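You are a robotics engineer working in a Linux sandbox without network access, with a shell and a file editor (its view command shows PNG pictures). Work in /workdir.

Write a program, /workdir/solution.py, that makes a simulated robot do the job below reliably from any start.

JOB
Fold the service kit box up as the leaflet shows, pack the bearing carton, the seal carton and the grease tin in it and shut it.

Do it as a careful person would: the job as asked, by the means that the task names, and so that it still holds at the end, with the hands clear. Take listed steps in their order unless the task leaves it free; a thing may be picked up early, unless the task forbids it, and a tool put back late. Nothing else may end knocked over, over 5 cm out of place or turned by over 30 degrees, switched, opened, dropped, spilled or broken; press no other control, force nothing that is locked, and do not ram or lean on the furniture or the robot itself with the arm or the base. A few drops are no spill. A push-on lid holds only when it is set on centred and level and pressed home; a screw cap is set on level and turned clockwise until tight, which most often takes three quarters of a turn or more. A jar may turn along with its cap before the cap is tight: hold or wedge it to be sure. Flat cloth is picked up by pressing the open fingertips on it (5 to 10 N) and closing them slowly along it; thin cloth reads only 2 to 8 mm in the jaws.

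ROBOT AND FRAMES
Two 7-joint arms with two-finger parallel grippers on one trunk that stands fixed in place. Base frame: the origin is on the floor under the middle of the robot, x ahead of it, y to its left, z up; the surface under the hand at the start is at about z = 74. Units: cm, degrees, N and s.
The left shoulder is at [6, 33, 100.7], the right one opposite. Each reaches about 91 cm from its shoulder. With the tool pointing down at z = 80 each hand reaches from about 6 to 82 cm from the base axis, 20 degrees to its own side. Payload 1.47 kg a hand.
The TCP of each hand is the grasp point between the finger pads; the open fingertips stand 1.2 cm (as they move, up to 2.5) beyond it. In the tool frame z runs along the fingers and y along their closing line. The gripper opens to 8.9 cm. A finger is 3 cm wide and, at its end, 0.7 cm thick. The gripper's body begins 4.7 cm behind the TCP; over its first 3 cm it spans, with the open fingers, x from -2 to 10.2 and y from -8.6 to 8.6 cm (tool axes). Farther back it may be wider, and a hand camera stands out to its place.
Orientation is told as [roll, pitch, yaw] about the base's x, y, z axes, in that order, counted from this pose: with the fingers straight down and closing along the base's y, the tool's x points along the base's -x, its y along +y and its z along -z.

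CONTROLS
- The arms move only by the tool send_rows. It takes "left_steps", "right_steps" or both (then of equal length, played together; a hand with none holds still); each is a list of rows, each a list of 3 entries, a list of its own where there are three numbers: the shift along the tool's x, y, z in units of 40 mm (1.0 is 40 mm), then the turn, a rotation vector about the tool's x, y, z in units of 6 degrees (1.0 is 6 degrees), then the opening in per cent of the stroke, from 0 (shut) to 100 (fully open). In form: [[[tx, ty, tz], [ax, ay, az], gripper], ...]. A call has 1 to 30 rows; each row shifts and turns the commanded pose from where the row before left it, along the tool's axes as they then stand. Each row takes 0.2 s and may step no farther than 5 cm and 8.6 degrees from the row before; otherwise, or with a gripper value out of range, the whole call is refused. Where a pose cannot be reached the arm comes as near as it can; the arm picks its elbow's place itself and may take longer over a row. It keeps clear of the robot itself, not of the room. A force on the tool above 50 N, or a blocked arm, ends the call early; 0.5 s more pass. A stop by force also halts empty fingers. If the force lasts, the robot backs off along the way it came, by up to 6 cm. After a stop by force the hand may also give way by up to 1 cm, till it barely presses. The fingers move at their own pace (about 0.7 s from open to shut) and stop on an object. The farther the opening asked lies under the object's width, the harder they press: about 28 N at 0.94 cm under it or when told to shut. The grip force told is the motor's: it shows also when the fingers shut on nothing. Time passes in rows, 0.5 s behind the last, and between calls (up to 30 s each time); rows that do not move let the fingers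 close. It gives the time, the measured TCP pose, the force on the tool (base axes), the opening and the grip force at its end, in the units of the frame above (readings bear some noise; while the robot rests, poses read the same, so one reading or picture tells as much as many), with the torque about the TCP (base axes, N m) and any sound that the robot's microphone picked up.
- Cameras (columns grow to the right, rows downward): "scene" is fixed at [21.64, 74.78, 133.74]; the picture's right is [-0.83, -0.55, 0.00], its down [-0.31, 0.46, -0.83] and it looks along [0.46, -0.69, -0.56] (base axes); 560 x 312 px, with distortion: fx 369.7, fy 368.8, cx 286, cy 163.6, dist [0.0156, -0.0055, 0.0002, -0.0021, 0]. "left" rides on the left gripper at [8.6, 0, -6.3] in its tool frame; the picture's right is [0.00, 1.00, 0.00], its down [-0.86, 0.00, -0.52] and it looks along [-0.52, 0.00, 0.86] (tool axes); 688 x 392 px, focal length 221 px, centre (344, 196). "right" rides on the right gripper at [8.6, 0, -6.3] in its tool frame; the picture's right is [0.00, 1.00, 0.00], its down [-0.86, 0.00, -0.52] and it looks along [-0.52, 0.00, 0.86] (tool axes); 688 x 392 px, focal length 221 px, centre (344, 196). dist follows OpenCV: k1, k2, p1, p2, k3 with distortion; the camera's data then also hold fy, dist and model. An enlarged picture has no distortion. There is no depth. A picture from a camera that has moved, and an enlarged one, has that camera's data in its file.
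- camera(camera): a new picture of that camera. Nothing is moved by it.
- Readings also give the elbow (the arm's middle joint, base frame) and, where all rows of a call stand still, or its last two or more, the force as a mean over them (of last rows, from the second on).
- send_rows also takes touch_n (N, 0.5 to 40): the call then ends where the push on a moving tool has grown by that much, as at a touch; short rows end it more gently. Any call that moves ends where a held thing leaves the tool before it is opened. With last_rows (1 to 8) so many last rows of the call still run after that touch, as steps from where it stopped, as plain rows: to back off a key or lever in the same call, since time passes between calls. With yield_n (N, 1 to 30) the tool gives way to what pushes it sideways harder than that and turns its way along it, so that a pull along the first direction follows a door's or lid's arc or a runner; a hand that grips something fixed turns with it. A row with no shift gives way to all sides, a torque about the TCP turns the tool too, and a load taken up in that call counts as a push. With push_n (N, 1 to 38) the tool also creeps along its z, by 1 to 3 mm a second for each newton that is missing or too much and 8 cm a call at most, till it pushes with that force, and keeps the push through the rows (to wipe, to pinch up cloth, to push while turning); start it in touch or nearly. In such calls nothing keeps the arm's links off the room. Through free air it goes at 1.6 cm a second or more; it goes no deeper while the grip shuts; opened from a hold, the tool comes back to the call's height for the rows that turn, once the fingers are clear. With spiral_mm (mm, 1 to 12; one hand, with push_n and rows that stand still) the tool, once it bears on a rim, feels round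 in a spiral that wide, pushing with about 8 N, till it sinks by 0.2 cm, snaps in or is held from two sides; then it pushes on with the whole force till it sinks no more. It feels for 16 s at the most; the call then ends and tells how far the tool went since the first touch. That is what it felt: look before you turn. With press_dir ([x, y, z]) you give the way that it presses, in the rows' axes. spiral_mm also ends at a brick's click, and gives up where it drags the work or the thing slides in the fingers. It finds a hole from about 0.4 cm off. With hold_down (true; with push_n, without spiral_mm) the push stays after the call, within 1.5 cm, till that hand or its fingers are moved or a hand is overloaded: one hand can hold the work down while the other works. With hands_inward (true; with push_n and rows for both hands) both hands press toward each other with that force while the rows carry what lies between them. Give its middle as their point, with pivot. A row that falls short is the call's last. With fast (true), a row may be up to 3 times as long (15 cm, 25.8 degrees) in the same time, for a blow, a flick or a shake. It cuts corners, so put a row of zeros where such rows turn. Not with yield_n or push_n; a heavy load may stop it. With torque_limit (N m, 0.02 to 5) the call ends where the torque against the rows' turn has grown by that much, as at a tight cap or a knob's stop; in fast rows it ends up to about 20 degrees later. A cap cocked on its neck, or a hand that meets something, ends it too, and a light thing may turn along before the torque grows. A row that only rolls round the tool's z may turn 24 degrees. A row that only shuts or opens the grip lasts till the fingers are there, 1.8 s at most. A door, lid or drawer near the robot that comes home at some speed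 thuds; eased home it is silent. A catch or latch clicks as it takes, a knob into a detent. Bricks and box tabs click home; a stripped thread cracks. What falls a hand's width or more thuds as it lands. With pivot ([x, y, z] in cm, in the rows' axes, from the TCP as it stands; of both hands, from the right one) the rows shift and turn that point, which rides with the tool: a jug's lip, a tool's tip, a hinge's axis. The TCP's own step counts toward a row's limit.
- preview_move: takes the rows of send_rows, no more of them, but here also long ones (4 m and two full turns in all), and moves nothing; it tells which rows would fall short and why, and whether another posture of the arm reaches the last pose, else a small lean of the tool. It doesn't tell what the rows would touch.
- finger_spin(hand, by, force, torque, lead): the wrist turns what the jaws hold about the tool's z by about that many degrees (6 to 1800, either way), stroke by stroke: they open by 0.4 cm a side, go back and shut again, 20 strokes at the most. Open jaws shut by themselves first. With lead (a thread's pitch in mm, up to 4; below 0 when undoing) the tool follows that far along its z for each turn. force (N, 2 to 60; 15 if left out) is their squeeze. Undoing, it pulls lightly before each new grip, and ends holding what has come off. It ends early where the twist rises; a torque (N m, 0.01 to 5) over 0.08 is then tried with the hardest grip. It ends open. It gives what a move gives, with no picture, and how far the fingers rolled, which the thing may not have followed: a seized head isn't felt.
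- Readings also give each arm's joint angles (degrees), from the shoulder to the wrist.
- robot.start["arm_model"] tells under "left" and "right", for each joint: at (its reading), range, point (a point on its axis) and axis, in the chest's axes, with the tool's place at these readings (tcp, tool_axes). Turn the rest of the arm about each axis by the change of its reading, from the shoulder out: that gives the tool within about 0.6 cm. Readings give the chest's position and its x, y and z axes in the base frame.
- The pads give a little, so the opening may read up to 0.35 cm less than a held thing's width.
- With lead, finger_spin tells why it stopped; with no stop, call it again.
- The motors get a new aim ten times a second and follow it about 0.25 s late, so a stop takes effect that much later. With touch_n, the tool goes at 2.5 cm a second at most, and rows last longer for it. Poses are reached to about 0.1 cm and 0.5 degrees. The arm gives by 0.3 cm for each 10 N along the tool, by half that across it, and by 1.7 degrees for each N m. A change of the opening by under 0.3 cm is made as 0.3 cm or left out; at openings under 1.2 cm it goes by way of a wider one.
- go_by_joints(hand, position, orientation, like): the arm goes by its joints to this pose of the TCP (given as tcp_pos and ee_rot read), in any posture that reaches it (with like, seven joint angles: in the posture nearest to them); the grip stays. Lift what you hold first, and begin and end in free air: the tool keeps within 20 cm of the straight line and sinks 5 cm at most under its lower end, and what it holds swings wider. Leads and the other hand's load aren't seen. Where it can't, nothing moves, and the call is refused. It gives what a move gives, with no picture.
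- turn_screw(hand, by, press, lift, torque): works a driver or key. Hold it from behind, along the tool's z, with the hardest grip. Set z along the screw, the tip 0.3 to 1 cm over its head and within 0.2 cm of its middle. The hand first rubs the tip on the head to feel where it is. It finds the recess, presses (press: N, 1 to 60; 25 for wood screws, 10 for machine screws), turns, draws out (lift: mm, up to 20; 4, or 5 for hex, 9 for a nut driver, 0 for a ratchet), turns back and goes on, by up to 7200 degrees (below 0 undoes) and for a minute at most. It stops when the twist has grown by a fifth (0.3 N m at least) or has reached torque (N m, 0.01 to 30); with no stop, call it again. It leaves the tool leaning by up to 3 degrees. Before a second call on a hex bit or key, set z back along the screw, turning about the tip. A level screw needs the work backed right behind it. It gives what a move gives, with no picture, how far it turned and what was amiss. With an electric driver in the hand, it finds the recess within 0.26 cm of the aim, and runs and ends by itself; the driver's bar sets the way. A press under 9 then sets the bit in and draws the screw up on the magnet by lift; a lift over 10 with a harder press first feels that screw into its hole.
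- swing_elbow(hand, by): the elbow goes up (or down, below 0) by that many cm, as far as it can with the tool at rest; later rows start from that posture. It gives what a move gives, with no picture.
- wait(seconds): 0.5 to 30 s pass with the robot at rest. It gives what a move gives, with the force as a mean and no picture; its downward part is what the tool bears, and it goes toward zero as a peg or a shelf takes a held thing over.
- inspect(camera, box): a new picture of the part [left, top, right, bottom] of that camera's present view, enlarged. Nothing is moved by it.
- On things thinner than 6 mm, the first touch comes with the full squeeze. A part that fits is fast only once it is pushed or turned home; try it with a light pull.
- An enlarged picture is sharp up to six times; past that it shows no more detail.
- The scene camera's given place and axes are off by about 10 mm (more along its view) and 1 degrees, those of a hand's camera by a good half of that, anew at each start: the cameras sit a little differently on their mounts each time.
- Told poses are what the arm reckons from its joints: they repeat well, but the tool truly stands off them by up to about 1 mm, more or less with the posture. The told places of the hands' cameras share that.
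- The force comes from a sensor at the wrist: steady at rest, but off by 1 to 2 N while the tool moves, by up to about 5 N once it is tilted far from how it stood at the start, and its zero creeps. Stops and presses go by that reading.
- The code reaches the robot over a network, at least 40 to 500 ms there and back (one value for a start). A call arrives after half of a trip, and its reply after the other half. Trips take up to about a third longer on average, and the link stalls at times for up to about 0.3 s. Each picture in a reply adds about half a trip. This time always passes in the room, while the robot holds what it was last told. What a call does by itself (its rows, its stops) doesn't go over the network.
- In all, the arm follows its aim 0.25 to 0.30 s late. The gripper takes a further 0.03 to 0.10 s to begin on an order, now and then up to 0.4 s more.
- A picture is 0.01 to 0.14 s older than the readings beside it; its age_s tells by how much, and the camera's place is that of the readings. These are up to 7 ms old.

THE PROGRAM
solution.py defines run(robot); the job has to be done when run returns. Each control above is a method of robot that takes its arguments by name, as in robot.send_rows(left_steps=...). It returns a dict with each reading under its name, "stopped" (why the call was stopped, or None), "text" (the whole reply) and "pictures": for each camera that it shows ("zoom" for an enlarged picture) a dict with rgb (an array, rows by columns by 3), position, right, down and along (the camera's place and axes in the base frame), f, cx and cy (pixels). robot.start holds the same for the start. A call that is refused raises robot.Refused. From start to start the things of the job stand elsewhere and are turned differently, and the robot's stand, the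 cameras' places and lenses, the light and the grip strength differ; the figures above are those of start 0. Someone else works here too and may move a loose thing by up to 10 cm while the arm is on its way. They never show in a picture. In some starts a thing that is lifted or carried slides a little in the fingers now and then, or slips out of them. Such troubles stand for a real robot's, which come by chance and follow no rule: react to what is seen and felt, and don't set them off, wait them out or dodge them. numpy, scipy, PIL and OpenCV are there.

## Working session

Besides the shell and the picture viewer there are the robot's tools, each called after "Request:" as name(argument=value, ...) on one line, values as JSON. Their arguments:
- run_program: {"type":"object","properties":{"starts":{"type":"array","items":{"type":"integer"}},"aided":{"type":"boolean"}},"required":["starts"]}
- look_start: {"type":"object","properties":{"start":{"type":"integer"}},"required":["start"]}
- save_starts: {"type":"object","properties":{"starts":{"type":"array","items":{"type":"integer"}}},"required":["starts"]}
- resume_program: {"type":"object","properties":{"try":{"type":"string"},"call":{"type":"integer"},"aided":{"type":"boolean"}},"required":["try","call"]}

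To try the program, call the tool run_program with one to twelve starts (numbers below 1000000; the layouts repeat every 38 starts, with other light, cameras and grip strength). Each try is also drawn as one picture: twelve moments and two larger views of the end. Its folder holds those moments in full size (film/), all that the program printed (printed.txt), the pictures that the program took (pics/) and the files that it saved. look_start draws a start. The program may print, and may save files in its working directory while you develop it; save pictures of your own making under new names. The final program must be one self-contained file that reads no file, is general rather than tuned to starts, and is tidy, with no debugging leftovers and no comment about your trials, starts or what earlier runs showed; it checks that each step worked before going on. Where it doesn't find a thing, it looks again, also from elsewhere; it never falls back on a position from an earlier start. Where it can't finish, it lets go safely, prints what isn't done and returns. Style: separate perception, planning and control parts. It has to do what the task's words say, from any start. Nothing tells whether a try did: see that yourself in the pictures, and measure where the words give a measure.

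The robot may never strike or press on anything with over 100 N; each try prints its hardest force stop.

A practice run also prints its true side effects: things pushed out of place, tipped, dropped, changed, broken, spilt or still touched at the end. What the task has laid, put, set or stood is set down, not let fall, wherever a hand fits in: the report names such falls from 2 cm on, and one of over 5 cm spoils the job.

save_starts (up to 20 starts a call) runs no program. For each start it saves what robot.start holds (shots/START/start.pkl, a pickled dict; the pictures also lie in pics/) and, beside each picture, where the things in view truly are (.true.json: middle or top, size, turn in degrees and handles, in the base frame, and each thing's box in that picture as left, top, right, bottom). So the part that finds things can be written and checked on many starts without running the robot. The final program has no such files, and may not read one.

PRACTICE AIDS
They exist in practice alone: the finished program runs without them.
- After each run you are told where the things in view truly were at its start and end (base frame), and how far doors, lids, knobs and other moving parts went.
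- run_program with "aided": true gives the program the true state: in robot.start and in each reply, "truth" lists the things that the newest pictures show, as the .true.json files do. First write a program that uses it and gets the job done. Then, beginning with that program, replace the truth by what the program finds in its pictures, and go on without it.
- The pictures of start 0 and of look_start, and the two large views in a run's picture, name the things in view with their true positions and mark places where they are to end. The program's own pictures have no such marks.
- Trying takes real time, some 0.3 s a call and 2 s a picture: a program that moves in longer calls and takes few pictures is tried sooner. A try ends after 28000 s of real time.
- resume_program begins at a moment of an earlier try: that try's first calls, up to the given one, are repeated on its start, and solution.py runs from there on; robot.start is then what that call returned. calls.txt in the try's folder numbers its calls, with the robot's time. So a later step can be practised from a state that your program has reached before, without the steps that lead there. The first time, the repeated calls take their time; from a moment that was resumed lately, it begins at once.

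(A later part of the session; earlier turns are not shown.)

Request:
run_program(starts=[53,1,30,7,18,19,28,36], aided=true)

```text
start 53: the program ran to its end; ended at 1113 s after 605 calls; force stops 0; side effects: none; picture: runs/064_start53/film.png
truly, at the start (base frame, cm): service kit box middle [42.0, -15.4, 74.1], turned 15.0 degrees; bearing carton middle [42.6, -38.0, 74.8], turned -65.0 degrees; service kit box inside top [42.0, -15.2, 74.3], turned 15.0 degrees; seal carton middle [57.0, -35.7, 74.8], turned 71.0 degrees; grease tin middle [59.8, 35.0, 74.9], turned 33.0 degrees; service kit box inner wall middle [45.9, -29.4, 74.1], turned to 0.0 degrees (shut 90.0, open 0.0); service kit box wall top middle [45.3, -27.2, 74.1], turned to 0.0 degrees (shut 90.0, open 0.0); service kit box left front ear middle [34.1, -28.1, 74.1], turned to 0.0 degrees (shut 90.0, open 0.0); service kit box front wall middle [44.7, -25.1, 74.1], turned to -0.0 degrees (shut 90.0, open 0.0); service kit box lid middle [36.8, 3.5, 74.1], turned to 0.0 degrees (shut 90.0, open 0.0); service kit box back wall middle [39.3, -5.7, 74.1], turned to -0.0 degrees (shut 90.0, open 0.0); service kit box right lid wing middle [46.5, 6.5, 74.1], turned to 0.0 degrees (shut 90.0, open 0.0); service kit box lid flap middle [34.3, 12.3, 74.1], turned to 0.0 degrees (shut 90.0, open 0.0); service kit box right back ear middle [50.0, -2.8, 74.1], turned to 0.0 degrees (shut 90.0, open 0.0); service kit box left lid wing middle [26.9, 1.1, 74.1], turned to 0.0 degrees (shut 90.0, open 0.0); service kit box right front ear middle [55.4, -22.2, 74.1], turned to 0.0 degrees (shut 90.0, open 0.0)
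truly, at the end (base frame, cm): service kit box inside top [44.0, -6.0, 74.3], turned -2.0 degrees; service kit box wall top middle [43.7, -14.0, 77.9], turned to 93.7 degrees (shut 90.0, open 0.0); service kit box front wall middle [43.7, -14.3, 76.1], turned to 89.2 degrees (shut 90.0, open 0.0); service kit box inner wall middle [43.7, -13.6, 76.0], turned to 85.3 degrees (shut 90.0, open 0.0); service kit box lid middle [44.0, -5.5, 77.6], turned to 95.5 degrees (shut 90.0, open 0.0); service kit box right side middle [53.1, -6.5, 76.1], turned to 90.1 degrees (shut 90.0, open 0.0); service kit box left side middle [34.8, -5.9, 76.1], turned to 90.2 degrees (shut 90.0, open 0.0); service kit box left lid wing middle [35.5, -5.4, 76.2], turned to 101.0 degrees (shut 90.0, open 0.0); service kit box back wall middle [44.2, 2.1, 76.1], turned to 86.9 degrees (shut 90.0, open 0.0); leaflet middle [74.9, -2.5, 87.3], turned -97.0 degrees
truly, parts that move: service kit box inner wall turns from 90 (shut) to 0 (open) degrees: 0 at the start, 0 to 99.9 on the way, 85.3 at the end; service kit box wall top turns from 90 (shut) to 0 (open) degrees: 0 at the start, 0 to 98.3 on the way, 93.7 at the end; service kit box left front ear turns from 90 (shut) to 0 (open) degrees: 0 at the start, -78.9 to 158.5 on the way, 89.5 at the end; service kit box front wall turns from 90 (shut) to 0 (open) degrees: -0 at the start, -0 to 90.7 on the way, 89.2 at the end; service kit box lid turns from 90 (shut) to 0 (open) degrees: 0 at the start, -1.1 to 95.6 on the way, 95.5 at the end; service kit box back wall turns from 90 (shut) to 0 (open) degrees: -0 at the start, -1.2 to 90.7 on the way, 86.9 at the end; service kit box right lid wing turns from 90 (shut) to 0 (open) degrees: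 0 at the start, -0.1 to 172 on the way, 101 at the end; service kit box lid flap turns from 90 (shut) to 0 (open) degrees: 0 at the start, -0.1 to 95.4 on the way, 83.7 at the end
  look@193 BAD (199, 103) [ 0.06 -0.07 -0.51]
The box is folded, packed and shut.
end fS=90 nS=90 fFE=90 nFE=90 fBE=89 nBE=89 FW=89 WT=94 IW=85 BW=87 LID=96 fW=101 nW=101 FL=84 cpu 44

start 1: the program ran to its end; ended at 1354 s after 704 calls; force stops 1, the hardest at 50 N; side effects: none; picture: runs/064_start1/film.png
truly, at the start (base frame, cm): service kit box middle [50.1, 6.2, 74.1], turned -14.0 degrees; bearing carton middle [59.9, -13.0, 74.8], turned -159.0 degrees; service kit box inside top [50.2, 6.3, 74.3], turned -14.0 degrees; seal carton middle [62.4, -33.3, 74.8], turned 139.0 degrees; grease tin middle [58.2, 42.0, 74.9], turned -3.0 degrees; service kit box lid flap middle [56.9, 34.1, 74.1], turned to 0.0 degrees (shut 90.0, open 0.0); service kit box lid middle [54.8, 25.3, 74.1], turned to 0.0 degrees (shut 90.0, open 0.0); service kit box left lid wing middle [45.0, 27.9, 74.1], turned to 0.0 degrees (shut 90.0, open 0.0); service kit box right lid wing middle [64.7, 23.1, 74.1], turned to 0.0 degrees (shut 90.0, open 0.0); service kit box inner wall middle [46.7, -7.9, 74.1], turned to 0.0 degrees (shut 90.0, open 0.0); service kit box back wall middle [52.5, 16.0, 74.1], turned to -0.0 degrees (shut 90.0, open 0.0); service kit box wall top middle [47.2, -5.8, 74.1], turned to 0.0 degrees (shut 90.0, open 0.0); service kit box front wall middle [47.7, -3.6, 74.1], turned to -0.0 degrees (shut 90.0, open 0.0); service kit box left back ear middle [41.8, 18.5, 74.1], turned to 0.0 degrees (shut 90.0, open 0.0); service kit box right back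 ear middle [63.2, 13.3, 74.1], turned to 0.0 degrees (shut 90.0, open 0.0); service kit box left front ear middle [37.0, -1.1, 74.1], turned to 0.0 degrees (shut 90.0, open 0.0)
truly, at the end (base frame, cm): service kit box inside top [50.0, -4.6, 74.3], turned 0.0 degrees; service kit box wall top middle [50.0, -12.6, 77.9], turned to 90.9 degrees (shut 90.0, open 0.0); service kit box front wall middle [50.0, -13.0, 76.1], turned to 89.2 degrees (shut 90.0, open 0.0); service kit box inner wall middle [50.0, -12.3, 76.1], turned to 88.0 degrees (shut 90.0, open 0.0); service kit box lid middle [50.0, -4.2, 77.6], turned to 94.3 degrees (shut 90.0, open 0.0); service kit box left side middle [40.8, -4.8, 76.1], turned to 89.4 degrees (shut 90.0, open 0.0); service kit box right side middle [59.1, -4.7, 76.1], turned to 89.3 degrees (shut 90.0, open 0.0); service kit box back wall middle [49.9, 3.4, 76.1], turned to 88.2 degrees (shut 90.0, open 0.0); leaflet middle [80.5, -2.1, 87.3], turned -84.0 degrees
truly, parts that move: service kit box lid flap turns from 90 (shut) to 0 (open) degrees: 0 at the start, -0.1 to 98 on the way, 85.4 at the end; service kit box lid turns from 90 (shut) to 0 (open) degrees: 0 at the start, -1.1 to 94.3 on the way, 94.3 at the end; service kit box left lid wing turns from 90 (shut) to 0 (open) degrees: 0 at the start, -0.1 to 172 on the way, 101.2 at the end; service kit box right lid wing turns from 90 (shut) to 0 (open) degrees: 0 at the start, -0.1 to 172 on the way, 101.2 at the end; service kit box inner wall turns from 90 (shut) to 0 (open) degrees: 0 at the start, -1.5 to 109 on the way, 88 at the end; service kit box back wall turns from 90 (shut) to 0 (open) degrees: -0 at the start, -2 to 90.7 on the way, 88.2 at the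 end; service kit box wall top turns from 90 (shut) to 0 (open) degrees: 0 at the start, 0 to 98.2 on the way, 90.9 at the end; service kit box front wall turns from 90 (shut) to 0 (open) degrees: -0 at the start, -0 to 90.7 on the way, 89.2 at the end
   STOP@465 stopped in row 17 (left hand): the force on the tool passed its limit at 50 N (the readings are from after the
The box is folded, packed and shut.
end fS=89 nS=89 fFE=90 nFE=90 fBE=89 nBE=90 FW=89 WT=91 IW=88 BW=88 LID=94 fW=101 nW=101 FL=85 cpu 53

start 30: the program ran to its end; ended at 1326 s after 629 calls; force stops 0; side effects: none; picture: runs/064_start30/film.png
truly, at the start (base frame, cm): service kit box middle [56.9, -7.7, 74.1], turned -159.0 degrees; bearing carton middle [72.9, -44.1, 74.8], turned 67.0 degrees; service kit box inside top [56.9, -7.8, 74.3], turned -159.0 degrees; seal carton middle [60.6, -49.1, 74.8], turned -49.0 degrees; grease tin middle [77.9, 17.5, 74.9], turned 57.0 degrees; service kit box right lid wing middle [54.4, -29.8, 74.1], turned to 0.0 degrees (shut 90.0, open 0.0); service kit box right back ear middle [50.0, -20.9, 74.1], turned to 0.0 degrees (shut 90.0, open 0.0); service kit box lid middle [63.7, -26.0, 74.1], turned to 0.0 degrees (shut 90.0, open 0.0); service kit box lid flap middle [66.9, -34.6, 74.1], turned to 0.0 degrees (shut 90.0, open 0.0); service kit box right side middle [46.5, -11.5, 74.1], turned to 0.0 degrees (shut 90.0, open 0.0); service kit box back wall middle [60.4, -17.1, 74.1], turned to -0.0 degrees (shut 90.0, open 0.0); service kit box right front ear middle [43.0, -2.0, 74.1], turned to 0.0 degrees (shut 90.0, open 0.0); service kit box inner wall middle [51.8, 5.9, 74.1], turned to 0.0 degrees (shut 90.0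, open 0.0); service kit box wall top middle [52.5, 3.9, 74.1], turned to 0.0 degrees (shut 90.0, open 0.0); service kit box front wall middle [53.3, 1.8, 74.1], turned to -0.0 degrees (shut 90.0, open 0.0); service kit box left lid wing middle [73.3, -22.7, 74.1], turned to 0.0 degrees (shut 90.0, open 0.0)
truly, at the end (base frame, cm): service kit box inside top [56.6, 5.0, 74.3], turned -176.0 degrees; service kit box wall top middle [56.1, 13.0, 77.9], turned to 91.3 degrees (shut 90.0, open 0.0); service kit box front wall middle [56.1, 13.3, 76.1], turned to 89.2 degrees (shut 90.0, open 0.0); service kit box inner wall middle [56.1, 12.6, 76.1], turned to 87.6 degrees (shut 90.0, open 0.0); service kit box lid middle [56.6, 4.5, 77.6], turned to 95.5 degrees (shut 90.0, open 0.0); service kit box left side middle [65.7, 5.7, 76.1], turned to 90.4 degrees (shut 90.0, open 0.0); service kit box right side middle [47.5, 4.6, 76.1], turned to 89.9 degrees (shut 90.0, open 0.0); service kit box back wall middle [57.1, -3.1, 76.1], turned to 86.9 degrees (shut 90.0, open 0.0); leaflet middle [89.3, -9.4, 87.3], turned -83.0 degrees
truly, parts that move: service kit box right lid wing turns from 90 (shut) to 0 (open) degrees: 0 at the start, -0.1 to 172 on the way, 101.5 at the end; service kit box right back ear turns from 90 (shut) to 0 (open) degrees: 0 at the start, -78.9 to 158.1 on the way, 89.3 at the end; service kit box lid turns from 90 (shut) to 0 (open) degrees: 0 at the start, -1.1 to 95.5 on the way, 95.5 at the end; service kit box lid flap turns from 90 (shut) to 0 (open) degrees: 0 at the start, -0.1 to 99.1 on the way, 83.8 at the end; service kit box right side turns from 90 (shut) to 0 (open) degrees: 0 at the start, 0 to 160.8 on the way, 89.9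 at the end; service kit box back wall turns from 90 (shut) to 0 (open) degrees: -0 at the start, -1.8 to 90.7 on the way, 86.9 at the end; service kit box right front ear turns from 90 (shut) to 0 (open) degrees: 0 at the start, -78.9 to 158.3 on the way, 89.5 at the end; service kit box inner wall turns from 90 (shut) to 0 (open) degrees: 0 at the start, -0.2 to 101 on the way, 87.6 at the end
The box is folded, packed and shut.
end fS=90 nS=90 fFE=90 nFE=90 fBE=89 nBE=89 FW=89 WT=91 IW=88 BW=87 LID=96 fW=100 nW=102 FL=84 cpu 50

start 7: the program ran to its end; ended at 676 s after 319 calls; force stops 0; side effects: none; picture: runs/064_start7/film.png
truly, at the start (base frame, cm): service kit box middle [51.8, 0.1, 74.1], turned 18.0 degrees; bearing carton middle [62.3, -24.8, 74.8], turned 40.0 degrees; service kit box inside top [51.8, 0.2, 74.3], turned 18.0 degrees; seal carton middle [53.3, -22.7, 74.8], turned 141.0 degrees; grease tin middle [59.9, 34.4, 74.9], turned 180.0 degrees; service kit box left front ear middle [44.4, -13.0, 74.1], turned to 0.0 degrees (shut 90.0, open 0.0); service kit box inner wall middle [56.2, -13.8, 74.1], turned to 0.0 degrees (shut 90.0, open 0.0); service kit box wall top middle [55.6, -11.7, 74.1], turned to 0.0 degrees (shut 90.0, open 0.0); service kit box front wall middle [54.9, -9.5, 74.1], turned to -0.0 degrees (shut 90.0, open 0.0); service kit box left side middle [41.3, -3.3, 74.1], turned to 0.0 degrees (shut 90.0, open 0.0); service kit box lid middle [45.9, 18.8, 74.1], turned to 0.0 degrees (shut 90.0, open 0.0); service kit box left lid wing middle [36.1, 16.0, 74.1], turned to 0.0 degrees (shut 90.0, open 0.0); service kit box right front ear middle [65.4, -6.3, 74.1], turned to 0.0 degrees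 (shut 90.0, open 0.0); service kit box lid flap middle [43.1, 27.5, 74.1], turned to 0.0 degrees (shut 90.0, open 0.0); service kit box back wall middle [48.8, 9.7, 74.1], turned to -0.0 degrees (shut 90.0, open 0.0); service kit box left back ear middle [38.3, 6.3, 74.1], turned to 0.0 degrees (shut 90.0, open 0.0)
truly, at the end (base frame, cm): service kit box middle [47.1, -5.2, 74.2], turned 3.0 degrees; service kit box inside top [47.1, -5.0, 74.3], turned 3.0 degrees; seal carton middle [54.2, -36.3, 74.8], turned 142.0 degrees; grease tin middle [59.9, 34.4, 74.9], turned 180.0 degrees; service kit box inner wall middle [47.9, -19.7, 74.2], turned to -0.0 degrees (shut 90.0, open 0.0); service kit box lid middle [46.1, 14.4, 74.1], turned to 0.0 degrees (shut 90.0, open 0.0); service kit box wall top middle [47.7, -17.5, 74.2], turned to -0.0 degrees (shut 90.0, open 0.0); service kit box front wall middle [47.6, -15.3, 74.2], turned to 0.2 degrees (shut 90.0, open 0.0); service kit box back wall middle [46.6, 4.9, 74.2], turned to -0.1 degrees (shut 90.0, open 0.0); service kit box left front ear middle [40.7, -13.7, 76.0], turned to 82.4 degrees (shut 90.0, open 0.0); service kit box right front ear middle [54.3, -12.9, 76.0], turned to 83.6 degrees (shut 90.0, open 0.0); service kit box right back ear middle [53.6, 3.1, 76.0], turned to 85.2 degrees (shut 90.0, open 0.0); service kit box left back ear middle [39.8, 2.0, 76.0], turned to 96.6 degrees (shut 90.0, open 0.0); service kit box right lid wing middle [56.2, 15.2, 74.2], turned to 1.3 degrees (shut 90.0, open 0.0); service kit box left lid wing middle [35.9, 14.1, 74.2], turned to 1.4 degrees (shut 90.0, open 0.0); service kit box lid flap middle [45.6, 23.5, 74.2], turned to 0.1 degrees (shut 90.0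, open 0.0)
truly, parts that move: service kit box left front ear turns from 90 (shut) to 0 (open) degrees: 0 at the start, -78.9 to 157.9 on the way, 82.4 at the end; service kit box inner wall turns from 90 (shut) to 0 (open) degrees: 0 at the start, 0 to 0 on the way, -0 at the end; service kit box wall top turns from 90 (shut) to 0 (open) degrees: 0 at the start, 0 to 0 on the way, -0 at the end; service kit box front wall turns from 90 (shut) to 0 (open) degrees: -0 at the start, -0 to 2.8 on the way, 0.2 at the end; service kit box left side turns from 90 (shut) to 0 (open) degrees: 0 at the start, 0 to 160.7 on the way, 90.8 at the end; service kit box lid turns from 90 (shut) to 0 (open) degrees: 0 at the start, 0 to 1 on the way, 0 at the end; service kit box left lid wing turns from 90 (shut) to 0 (open) degrees: 0 at the start, 0 to 3 on the way, 1.4 at the end; service kit box right front ear turns from 90 (shut) to 0 (open) degrees: 0 at the start, -78.9 to 159.2 on the way, 83.6 at the end
Stopped: folding the near back ear did not work. Not done: fold the ears in; roll the front wall over and lock it; fold the wings and the flap; fold t
end fS=91 nS=91 fFE=84 nFE=82 fBE=85 nBE=97 cpu 25

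start 18: the program ran to its end; ended at 1114 s after 633 calls; force stops 0; side effects: none; picture: runs/064_start18/film.png
truly, at the start (base frame, cm): service kit box middle [55.6, -4.2, 74.1], turned 148.0 degrees; bearing carton middle [68.9, -24.6, 74.8], turned -38.0 degrees; service kit box inside top [55.5, -4.4, 74.3], turned 148.0 degrees; seal carton middle [65.8, -36.8, 74.8], turned -54.0 degrees; grease tin middle [61.1, 38.4, 74.9], turned 112.0 degrees; service kit box right front ear middle [51.6, 10.3, 74.1], turned to 0.0 degrees (shut 90.0, open 0.0); service kit box right side middle [46.2, 1.6, 74.1], turned to 0.0 degrees (shut 90.0, open 0.0); service kit box lid middle [45.3, -20.9, 74.1], turned to 0.0 degrees (shut 90.0, open 0.0); service kit box right lid wing middle [36.5, -15.8, 74.1], turned to 0.0 degrees (shut 90.0, open 0.0); service kit box lid flap middle [40.5, -28.6, 74.1], turned to 0.0 degrees (shut 90.0, open 0.0); service kit box front wall middle [60.9, 4.4, 74.1], turned to -0.0 degrees (shut 90.0, open 0.0); service kit box wall top middle [62.1, 6.3, 74.1], turned to 0.0 degrees (shut 90.0, open 0.0); service kit box inner wall middle [63.2, 8.1, 74.1], turned to 0.0 degrees (shut 90.0, open 0.0); service kit box back wall middle [50.3, -12.8, 74.1], turned to -0.0 degrees (shut 90.0, open 0.0); service kit box right back ear middle [41.0, -6.9, 74.1], turned to 0.0 degrees (shut 90.0, open 0.0); service kit box left lid wing middle [53.7, -26.4, 74.1], turned to 0.0 degrees (shut 90.0, open 0.0)
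truly, at the end (base frame, cm): service kit box inside top [52.9, 4.6, 74.3], turned 177.0 degrees; service kit box wall top middle [53.3, 12.6, 77.9], turned to 92.9 degrees (shut 90.0, open 0.0); service kit box front wall middle [53.3, 12.9, 76.1], turned to 89.2 degrees (shut 90.0, open 0.0); service kit box inner wall middle [53.3, 12.2, 76.1], turned to 86.1 degrees (shut 90.0, open 0.0); service kit box lid middle [52.8, 4.1, 77.6], turned to 94.9 degrees (shut 90.0, open 0.0); service kit box right side middle [43.7, 5.3, 76.1], turned to 89.5 degrees (shut 90.0, open 0.0); service kit box left side middle [62.0, 4.3, 76.1], turned to 89.4 degrees (shut 90.0, open 0.0); service kit box back wall middle [52.4, -3.5, 76.1], turned to 87.5 degrees (shut 90.0, open 0.0); leaflet middle [85.6, 6.5, 87.3], turned -76.0 degrees
truly, parts that move: service kit box right front ear turns from 90 (shut) to 0 (open) degrees: 0 at the start, -78.9 to 158.3 on the way, 89.5 at the end; service kit box right side turns from 90 (shut) to 0 (open) degrees: 0 at the start, -0.1 to 160.7 on the way, 89.5 at the end; service kit box lid turns from 90 (shut) to 0 (open) degrees: 0 at the start, -1.1 to 94.9 on the way, 94.9 at the end; service kit box right lid wing turns from 90 (shut) to 0 (open) degrees: 0 at the start, -0.1 to 172 on the way, 100.6 at the end; service kit box lid flap turns from 90 (shut) to 0 (open) degrees: 0 at the start, -0.1 to 100.8 on the way, 84.6 at the end; service kit box front wall turns from 90 (shut) to 0 (open) degrees: -0 at the start, -0 to 90.7 on the way, 89.2 at the end; service kit box wall top turns from 90 (shut) to 0 (open) degrees: 0 at the start, 0 to 98.1 on the way, 92.9 at the end; service kit box inner wall turns from 90 (shut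) to 0 (open) degrees: 0 at the start, -1.5 to 101.1 on the way, 86.1 at the end
The box is folded, packed and shut.
end fS=89 nS=90 fFE=90 nFE=90 fBE=89 nBE=89 FW=89 WT=93 IW=86 BW=88 LID=95 fW=101 nW=101 FL=85 cpu 48

start 19: the program ran to its end; ended at 1234 s after 620 calls; force stops 0; side effects: none; picture: runs/064_start19/film.png
truly, at the start (base frame, cm): service kit box middle [58.8, 11.4, 74.1], turned 20.0 degrees; bearing carton middle [58.6, -34.5, 74.8], turned -38.0 degrees; service kit box inside top [58.7, 11.5, 74.3], turned 20.0 degrees; seal carton middle [59.0, -22.6, 74.8], turned 81.0 degrees; grease tin middle [78.8, 29.3, 74.9], turned -169.0 degrees; service kit box left back ear middle [44.9, 16.9, 74.1], turned to 0.0 degrees (shut 90.0, open 0.0); service kit box back wall middle [55.2, 20.8, 74.1], turned to -0.0 degrees (shut 90.0, open 0.0); service kit box left lid wing middle [42.3, 26.5, 74.1], turned to 0.0 degrees (shut 90.0, open 0.0); service kit box lid middle [51.9, 29.8, 74.1], turned to 0.0 degrees (shut 90.0, open 0.0); service kit box left side middle [48.4, 7.5, 74.1], turned to 0.0 degrees (shut 90.0, open 0.0); service kit box right back ear middle [65.6, 24.6, 74.1], turned to 0.0 degrees (shut 90.0, open 0.0); service kit box right lid wing middle [61.3, 33.6, 74.1], turned to 0.0 degrees (shut 90.0, open 0.0); service kit box lid flap middle [48.7, 38.3, 74.1], turned to 0.0 degrees (shut 90.0, open 0.0); service kit box right side middle [69.1, 15.2, 74.1], turned to 0.0 degrees (shut 90.0, open 0.0); service kit box left front ear middle [52.0, -2.0, 74.1], turned to 0.0 degrees (shut 90.0, open 0.0); service kit box front wall middle [62.3, 1.9, 74.1], turned to -0.0 degrees (shut 90.0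, open 0.0)
truly, at the end (base frame, cm): service kit box inside top [53.6, -5.0, 74.3], turned 2.0 degrees; service kit box wall top middle [53.8, -13.1, 77.9], turned to 91.8 degrees (shut 90.0, open 0.0); service kit box front wall middle [53.8, -13.4, 76.1], turned to 89.2 degrees (shut 90.0, open 0.0); service kit box inner wall middle [53.8, -12.7, 76.1], turned to 87.1 degrees (shut 90.0, open 0.0); service kit box lid middle [53.5, -4.6, 77.6], turned to 94.2 degrees (shut 90.0, open 0.0); service kit box left side middle [44.4, -5.5, 76.1], turned to 89.3 degrees (shut 90.0, open 0.0); service kit box right side middle [62.7, -4.9, 76.1], turned to 89.8 degrees (shut 90.0, open 0.0); service kit box back wall middle [53.3, 3.0, 76.1], turned to 88.3 degrees (shut 90.0, open 0.0); leaflet middle [87.9, -7.3, 87.3], turned -78.0 degrees
truly, parts that move: service kit box left back ear turns from 90 (shut) to 0 (open) degrees: 0 at the start, -78.7 to 157.4 on the way, 89.3 at the end; service kit box back wall turns from 90 (shut) to 0 (open) degrees: -0 at the start, -1.8 to 90.7 on the way, 88.3 at the end; service kit box left lid wing turns from 90 (shut) to 0 (open) degrees: 0 at the start, -0.1 to 172 on the way, 101.4 at the end; service kit box lid turns from 90 (shut) to 0 (open) degrees: 0 at the start, -1 to 94.2 on the way, 94.2 at the end; service kit box left side turns from 90 (shut) to 0 (open) degrees: 0 at the start, -0.1 to 160.4 on the way, 89.3 at the end; service kit box right back ear turns from 90 (shut) to 0 (open) degrees: 0 at the start, -78.9 to 156.7 on the way, 89.4 at the end; service kit box right lid wing turns from 90 (shut) to 0 (open) degrees: 0 at the start, -0.1 to 172 on the way, 99.9 at the end; service kit box lid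 flap turns from 90 (shut) to 0 (open) degrees: 0 at the start, -0.1 to 101.9 on the way, 85.5 at the end
The box is folded, packed and shut.
end fS=90 nS=89 fFE=90 nFE=90 fBE=89 nBE=89 FW=89 WT=92 IW=87 BW=88 LID=94 fW=100 nW=101 FL=86 cpu 48

start 28: the program ran to its end; ended at 1230 s after 672 calls; force stops 0; side effects: none; picture: runs/064_start28/film.png
truly, at the start (base frame, cm): service kit box middle [55.7, -6.6, 74.1], turned 146.0 degrees; bearing carton middle [66.7, -44.1, 74.8], turned -50.0 degrees; service kit box inside top [55.6, -6.7, 74.3], turned 146.0 degrees; seal carton middle [55.1, -39.1, 74.8], turned 141.0 degrees; grease tin middle [62.3, 27.1, 74.9], turned -174.0 degrees; service kit box lid middle [44.6, -22.8, 74.1], turned to -0.0 degrees (shut 90.0, open 0.0); service kit box lid flap middle [39.4, -30.3, 74.1], turned to 0.0 degrees (shut 90.0, open 0.0); service kit box right lid wing middle [36.1, -17.2, 74.1], turned to 0.0 degrees (shut 90.0, open 0.0); service kit box right side middle [46.6, -0.3, 74.1], turned to 0.0 degrees (shut 90.0, open 0.0); service kit box right back ear middle [40.9, -8.6, 74.1], turned to 0.0 degrees (shut 90.0, open 0.0); service kit box back wall middle [50.0, -14.9, 74.1], turned to -0.0 degrees (shut 90.0, open 0.0); service kit box left lid wing middle [52.8, -28.7, 74.1], turned to 0.0 degrees (shut 90.0, open 0.0); service kit box right front ear middle [52.3, 8.0, 74.1], turned to 0.0 degrees (shut 90.0, open 0.0); service kit box left back ear middle [59.1, -21.1, 74.1], turned to 0.0 degrees (shut 90.0, open 0.0); service kit box front wall middle [61.4, 1.7, 74.1], turned to -0.0 degrees (shut 90.0, open 0.0); service kit box wall top middle [62.7, 3.6, 74.1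], turned to -0.0 degrees (shut 90.0, open 0.0)
truly, at the end (base frame, cm): service kit box inside top [55.9, 5.2, 74.3], turned 178.0 degrees; service kit box wall top middle [56.2, 13.2, 77.9], turned to 93.7 degrees (shut 90.0, open 0.0); service kit box front wall middle [56.2, 13.5, 76.1], turned to 89.2 degrees (shut 90.0, open 0.0); service kit box inner wall middle [56.1, 12.8, 76.0], turned to 85.2 degrees (shut 90.0, open 0.0); service kit box lid middle [55.8, 4.6, 77.6], turned to 95.5 degrees (shut 90.0, open 0.0); service kit box right side middle [46.7, 5.7, 76.1], turned to 89.5 degrees (shut 90.0, open 0.0); service kit box left side middle [65.0, 5.0, 76.1], turned to 90.2 degrees (shut 90.0, open 0.0); service kit box back wall middle [55.6, -2.9, 76.1], turned to 86.9 degrees (shut 90.0, open 0.0)
truly, parts that move: service kit box lid turns from 90 (shut) to 0 (open) degrees: -0 at the start, -1.1 to 95.5 on the way, 95.5 at the end; service kit box lid flap turns from 90 (shut) to 0 (open) degrees: 0 at the start, -0.1 to 99.8 on the way, 83.8 at the end; service kit box right lid wing turns from 90 (shut) to 0 (open) degrees: 0 at the start, -0.1 to 172 on the way, 100.5 at the end; service kit box right side turns from 90 (shut) to 0 (open) degrees: 0 at the start, 0 to 160.7 on the way, 89.5 at the end; service kit box right back ear turns from 90 (shut) to 0 (open) degrees: 0 at the start, -78.9 to 159.1 on the way, 89.2 at the end; service kit box back wall turns from 90 (shut) to 0 (open) degrees: -0 at the start, -1.4 to 90.7 on the way, 86.9 at the end; service kit box left lid wing turns from 90 (shut) to 0 (open) degrees: 0 at the start, -0.1 to 172 on the way, 101 at the end; service kit box right front ear turns from 90 (shut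) to 0 (open) degrees: 0 at the start, -78.9 to 164.3 on the way, 89.5 at the end
The box is folded, packed and shut.
end fS=90 nS=90 fFE=90 nFE=90 fBE=89 nBE=89 FW=89 WT=94 IW=85 BW=87 LID=96 fW=101 nW=100 FL=84 cpu 49

start 36: the program ran to its end; ended at 1220 s after 607 calls; force stops 0; side effects: none; picture: runs/064_start36/film.png
truly, at the start (base frame, cm): service kit box middle [48.4, -15.3, 74.1], turned 23.0 degrees; bearing carton middle [66.0, -46.1, 74.8], turned -168.0 degrees; service kit box inside top [48.3, -15.1, 74.3], turned 23.0 degrees; seal carton middle [45.8, -46.4, 74.8], turned 79.0 degrees; grease tin middle [39.0, 19.1, 74.9], turned -136.0 degrees; service kit box lid middle [40.7, 2.8, 74.1], turned to 0.0 degrees (shut 90.0, open 0.0); service kit box right lid wing middle [49.9, 7.0, 74.1], turned to 0.0 degrees (shut 90.0, open 0.0); service kit box back wall middle [44.4, -6.0, 74.1], turned to -0.0 degrees (shut 90.0, open 0.0); service kit box right back ear middle [54.6, -1.8, 74.1], turned to 0.0 degrees (shut 90.0, open 0.0); service kit box lid flap middle [37.1, 11.1, 74.1], turned to 0.0 degrees (shut 90.0, open 0.0); service kit box left lid wing middle [31.2, -1.0, 74.1], turned to 0.0 degrees (shut 90.0, open 0.0); service kit box left back ear middle [34.3, -10.4, 74.1], turned to 0.0 degrees (shut 90.0, open 0.0); service kit box right side middle [58.5, -11.0, 74.1], turned to 0.0 degrees (shut 90.0, open 0.0); service kit box left front ear middle [42.2, -29.0, 74.1], turned to 0.0 degrees (shut 90.0, open 0.0); service kit box left side middle [38.2, -19.6, 74.1], turned to 0.0 degrees (shut 90.0, open 0.0); service kit box inner wall middle [54.1, -28.7, 74.1], turned to 0.0 degrees (shut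 90.0, open 0.0)
truly, at the end (base frame, cm): service kit box middle [52.8, -5.5, 74.1], turned 2.0 degrees; service kit box inside top [52.8, -5.3, 74.3], turned 2.0 degrees; service kit box wall top middle [53.1, -13.3, 77.9], turned to 91.9 degrees (shut 90.0, open 0.0); service kit box front wall middle [53.1, -13.7, 76.1], turned to 89.2 degrees (shut 90.0, open 0.0); service kit box inner wall middle [53.1, -12.9, 76.1], turned to 87.1 degrees (shut 90.0, open 0.0); service kit box lid middle [52.7, -4.9, 77.6], turned to 94.5 degrees (shut 90.0, open 0.0); service kit box left side middle [43.6, -5.9, 76.1], turned to 89.3 degrees (shut 90.0, open 0.0); service kit box right side middle [61.9, -5.1, 76.1], turned to 90.0 degrees (shut 90.0, open 0.0); service kit box back wall middle [52.4, 2.7, 76.1], turned to 88.0 degrees (shut 90.0, open 0.0); leaflet middle [85.1, -8.9, 87.3], turned -96.0 degrees
truly, parts that move: service kit box lid turns from 90 (shut) to 0 (open) degrees: 0 at the start, -1.1 to 94.5 on the way, 94.5 at the end; service kit box right lid wing turns from 90 (shut) to 0 (open) degrees: 0 at the start, -0.1 to 172 on the way, 100 at the end; service kit box back wall turns from 90 (shut) to 0 (open) degrees: -0 at the start, -2 to 90.7 on the way, 88 at the end; service kit box right back ear turns from 90 (shut) to 0 (open) degrees: 0 at the start, -78.9 to 158.8 on the way, 89.3 at the end; service kit box lid flap turns from 90 (shut) to 0 (open) degrees: 0 at the start, -0.1 to 99.9 on the way, 85.1 at the end; service kit box left lid wing turns from 90 (shut) to 0 (open) degrees: 0 at the start, -0.1 to 172 on the way, 101 at the end; service kit box left back ear turns from 90 (shut) to 0 (open) degrees: 0 at the start, -78.9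 to 157.2 on the way, 89.3 at the end; service kit box right side turns from 90 (shut) to 0 (open) degrees: 0 at the start, 0 to 161 on the way, 90 at the end
The box is folded, packed and shut.
end fS=90 nS=89 fFE=90 nFE=90 fBE=89 nBE=89 FW=89 WT=92 IW=87 BW=88 LID=94 fW=100 nW=101 FL=85 cpu 48
```

```bash
cd /workdir && ls && wc -l src/*.py && cat mk.sh && ls runs | tail -20
```

```text
__pycache__
dev
mk.sh
pics
runs
shots
solution.py
src
start0
tools
v
  147 src/a_geom.py
  171 src/b_arm.py
  112 src/c_box.py
  344 src/d_see.py
  278 src/e_plan.py
  439 src/f_skill.py
  272 src/g_job.py
 1763 total
#!/bin/sh
# mk.sh final | mk.sh [python line appended after the dev hooks]
cd /workdir; S="src/a_geom.py src/c_box.py src/d_see.py src/e_plan.py src/b_arm.py src/f_skill.py src/g_job.py"
if [ "$1" = final ]; then cat $S > solution.py; else cat $S dev/model.py dev/hooks.py > solution.py; printf '%s\n' "$@" >> solution.py; fi
python3 -m py_compile solution.py
062_start15
062_start23
062_start26
062_start4
063_start1
063_start16
063_start24
063_start29
063_start30
063_start53
063_start61
063_start9
064_start1
064_start18
064_start19
064_start28
064_start30
064_start36
064_start53
064_start7
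```

```bash
cd /workdir && cat src/a_geom.py src/c_box.py
```

```text
import re
from collections import namedtuple
from itertools import product

import cv2
import numpy as np
from scipy.optimize import least_squares
from scipy.spatial.transform import Rotation

# ======================================================================
# Geometry helpers
# ======================================================================

HANDS = ("left", "right")
UP = np.array([0.0, 0.0, 1.0])
TOOL_DOWN = np.diag([-1.0, 1.0, -1.0])
STROKE = 8.88
TIP_THICKNESS = 0.6
TIP_HALF_WIDTH = 1.5


class Trouble(Exception):
    """A step could not be done."""


def vec(*values):
    return np.array(values, float)


def unit(v):
    v = np.asarray(v, float)
    return v / np.linalg.norm(v)


def sin(degrees):
    return np.sin(np.radians(degrees))


def cos(degrees):
    return np.cos(np.radians(degrees))


def wrap(degrees, period=360.0):
    return (degrees + period / 2) % period - period / 2


def spun(rotation_vector):
    return cv2.Rodrigues(np.asarray(rotation_vector, float))[0]


def turn(axis, degrees):
    return spun(unit(axis) * np.radians(degrees))


def rotvec(matrix):
    return Rotation.from_matrix(matrix).as_rotvec()


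def tool_axes(along, camera_side):
    """Tool axes with the fingers along one direction and the camera toward another."""
    z = unit(along)
    x = unit(np.asarray(camera_side, float) - z * (z @ camera_side))
    return np.column_stack([x, np.cross(z, x), z])


def tip_length(opening):
    """How far the fingertips stand beyond the TCP at this opening."""
    spread = 3.546 - (STROKE - opening) / 2
    return np.sqrt(5.5 ** 2 - spread ** 2) - 3.004


def tips_at(point, axes, opening=0.0, across=0.0):
    """The pose that puts the fingertips at a point; across picks a place along the tips' width."""
    return point - axes @ (across, 0, tip_length(opening)), axes, opening


def raised(pose, height):
    return (pose[0] + UP * height,) + tuple(pose[1:])


def swung(pose, centre, axis, degrees):
    """A pose turned about a line."""
    rotation = turn(axis, degrees)
    return (centre + rotation @ (pose[0] - centre), rotation @ pose[1]) + tuple(pose[2:])


def between(start, end, step=3.0, angle=8.0, rows=1):
    """Evenly spaced poses on the straight way from one pose to another."""
    (p, a), (q, b) = start[:2], end[:2]
    spin = rotvec(a.T @ b)
    n = int(max(rows, np.ceil(np.linalg.norm(q - p) / step), np.ceil(np.degrees(np.linalg.norm(spin)) / angle)))
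    return [(p + (q - p) * k / n, a @ spun(spin * k / n)) + tuple(end[2:])
            for k in range(1, n + 1)]


class Kinematics:
    """One arm's joint model, used to choose plain elbow-up postures."""

    def __init__(self, model, chest, chest_axes):
        axes = np.array(chest_axes, float).T
        self.at = np.array(model["at"], float)
        self.range = np.array(model["range"], float)
        self.axis = [axes @ unit(a) for a in model["axis"]]
        self.point = [chest + axes @ p for p in model["point"]]
        self.tcp = chest + axes @ model["tcp"]
        self.tool = Rotation.from_matrix(axes @ np.array(model["tool_axes"], float).T).as_matrix()

    def reach(self, position, axes):
        """The line from the shoulder to the wrist for a pose of the tool."""
        return position + axes[:, 2] * ((self.point[5] - self.tcp) @ self.tool[:, 2]) - self.point[1]

    def chain(self, joints):
        """The tool's pose, and a point on each joint's axis with that axis."""
        rotation, shift, hinges = np.eye(3), np.zeros(3), []
        for axis, point, change in zip(self.axis, self.point, joints - self.at):
            hinges.append((rotation @ point + shift, rotation @ axis))
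            step = turn(axis, change)
            shift = shift + rotation @ (point - step @ point)
            rotation = rotation @ step
        return rotation @ self.tcp + shift, rotation @ self.tool, hinges

    def forward(self, joints):
        return self.chain(joints)[:2]

    def give(self, joints, force, torque):
        """Shift (cm) and turn (rad) of the tool under a force (N) and a torque (N m)."""
        tcp, axes, hinges = self.chain(joints)
        jacobian = np.array([np.concatenate([np.cross(a, tcp - p) / 100, a]) for p, a in hinges]).T
        motion = jacobian @ jacobian.T @ np.concatenate([force, torque]) / 950
        along = axes[:, 2] * (axes[:, 2] @ force)
        return 100 * motion[:3] + 0.027 * along + 0.019 * (force - along), motion[3:] + 0.028 * torque

    def posture(self, position, axes):
        """Joint angles that reach the pose with the elbow up and the wrist bent, or None."""
        reach = self.reach(position, axes)
        heading = np.degrees(np.arctan2(reach[1], reach[0]))
        camera = np.degrees(np.arctan2(axes[1, 0], axes[0, 0]))
        mirror = np.sign(self.axis[0][2])
        seed = vec(mirror * heading, 15, 0, 125, 0, 40, mirror * np.clip(wrap(heading - camera), -165, 165))

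        def error(joints):
            p, r = self.forward(joints)
            return np.concatenate([p - position, 20 * rotvec(r.T @ axes), 0.001 * (joints - seed)[[2, 4]],
                                   [0.003 * max(20 - joints[5], 0)]])

        fit = least_squares(error, seed, bounds=(self.range[:, 0] + 3, self.range[:, 1] - 3), max_nfev=60)
        return fit.x if np.abs(fit.fun[:6]).max() < 0.2 else None


# ======================================================================
# The box as a set of hinged panels
# ======================================================================
# In the box's frame u runs away from the robot, v from the front wall to the lid and z up
# from the table. Panels are drawn where they lie in the flat blank.

TABLE = 74.0
CARD = 0.3
SIDE_U, FRONT_V, EAR_V, WALL, LID_V, WING_U, FLAP_V = 9.15, 8.15, 7.82, 3.81, 11.96, 8.7, 27.26
WALL_TOP, WING_DEPTH, FLAP_DEPTH = 0.67, 3.0, 2.93
SIDES = {1: "far", -1: "near"}
ENDS = {-1: "front", 1: "back"}

Panel = namedtuple("Panel", "parent hinge outward outline")


def blank_panels():
    def across(parent, start, end, *half_widths):
        half = list(zip(half_widths, (start, end)))
        return Panel(parent, vec(0, start, CARD / 2), vec(0, np.sign(end - start), 0),
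                     np.array(half + [(-u, v) for u, v in half[::-1]]))

    panels = {
        "base": across(None, -FRONT_V, FRONT_V, SIDE_U, SIDE_U),
        "front wall": across("base", -FRONT_V, -FRONT_V - WALL, 9.25, 9.25),
        "wall top": across("front wall", -FRONT_V - WALL, -FRONT_V - WALL - WALL_TOP, 8.85, 8.85),
        "inner wall": across("wall top", -FRONT_V - WALL - WALL_TOP, -16.3, 8.8, 8.62),
        "back wall": across("base", FRONT_V, LID_V, 9.25, 9.25),
        "lid": across("back wall", LID_V, FLAP_V, WING_U, WING_U),
        "flap": across("lid", FLAP_V, FLAP_V + FLAP_DEPTH, 8.16, 7.1),
    }
    for k, side in SIDES.items():
        def mirrored(*outline):
            return np.array(outline) * (k, 1)

        rim = 12.92
        panels[f"{side} side"] = Panel("base", vec(k * SIDE_U, 0, CARD / 2), vec(k, 0, 0),
                                       mirrored((SIDE_U, -EAR_V), (rim, -EAR_V), (rim, EAR_V), (SIDE_U, EAR_V)))
        for e, end in ((-1, -12.75), (1, 12.34)):
            panels[f"{side} {ENDS[e]} ear"] = Panel(
                f"{side} side", vec(0, e * EAR_V, CARD / 2), vec(0, e, 0),
                mirrored((9.4, e * EAR_V), (12.74, e * EAR_V), (12.74, end - 2 * e), (11.75, end), (9.4, end)))
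        panels[f"{side} wing"] = Panel(
            "lid", vec(k * WING_U, 0, CARD / 2), vec(k, 0, 0),
            mirrored((WING_U, 12.6), (9.75, 13.1), (10.6, 13.85), (11.3, 14.85), (11.7, 16.1), (11.7, 25.4), (WING_U, 26.53)))
        panels[f"{side} tab"] = Panel("inner wall", vec(0, -16.3, CARD / 2), vec(0, -1, 0),
                                      mirrored((3.3, -16.3), (6.8, -16.3), (6.6, -16.6), (3.5, -16.6)))
    return panels


PANELS = blank_panels()


class Box:
    """Where the box lies (x, y, yaw), which side its lid is on and how far each crease is folded."""

    def __init__(self, place, lid_side, angles=None):
        self.place, self.lid_side = np.array(place, float), lid_side
        self.angles = {**dict.fromkeys(PANELS, 0.0), **(angles or {})}
        self.origin = vec(*self.place[:2], TABLE)
        self.axes = turn(UP, self.place[2]) * (1, lid_side, 1)

    def at(self, place):
        return Box(place, self.lid_side, self.angles)

    def folded(self, angles):
        return Box(self.place, self.lid_side, {**self.angles, **angles})

    def point(self, u, v, z=0.0):
        return self.origin + self.axes @ (u, v, z)

    def direction(self, u, v, z=0.0):
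        return self.axes @ (u, v, z)

    def local(self, points):
        return (points - self.origin) @ self.axes

    def frames(self):
        """For each panel, the matrix and the shift that take it from the flat blank into the room."""
        frames = {None: (self.axes, self.origin)}
        for name, panel in PANELS.items():
            matrix, shift = frames[panel.parent]
            fold = spun(vec(panel.outward[1], -panel.outward[0], 0) * np.radians(self.angles[name]))
            frames[name] = matrix @ fold, shift + matrix @ (panel.hinge - fold @ panel.hinge)
        return frames

    def corners(self):
        """The corners of each panel, of both its faces."""
        frames = self.frames()
        return {name: prism(panel.outline, 0, CARD) @ frames[name][0].T + frames[name][1]
                for name, panel in PANELS.items()}


def prism(outline, bottom, top):
    return np.vstack([np.c_[outline, np.full(len(outline), z)] for z in (bottom, top)])


def rim_points(panel, spacing=0.6):
    """Points along a panel's outline, with the outline's outward normal at each."""
    points, normals = [], []
    for start, end in zip(panel.outline, np.roll(panel.outline, -1, 0)):
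        count = int(np.linalg.norm(end - start) / spacing)
        normal = unit((end - start)[::-1] * (1, -1))
        normal *= np.sign(normal @ (start - panel.outline.mean(0)))
        points += [(*(start + (end - start) * (i + 1) / (count + 1)), 0) for i in range(count)]
        normals += [(*normal, 0)] * count
    return np.array(points), np.array(normals)


RIMS = {name: rim_points(panel) for name, panel in PANELS.items()}
```

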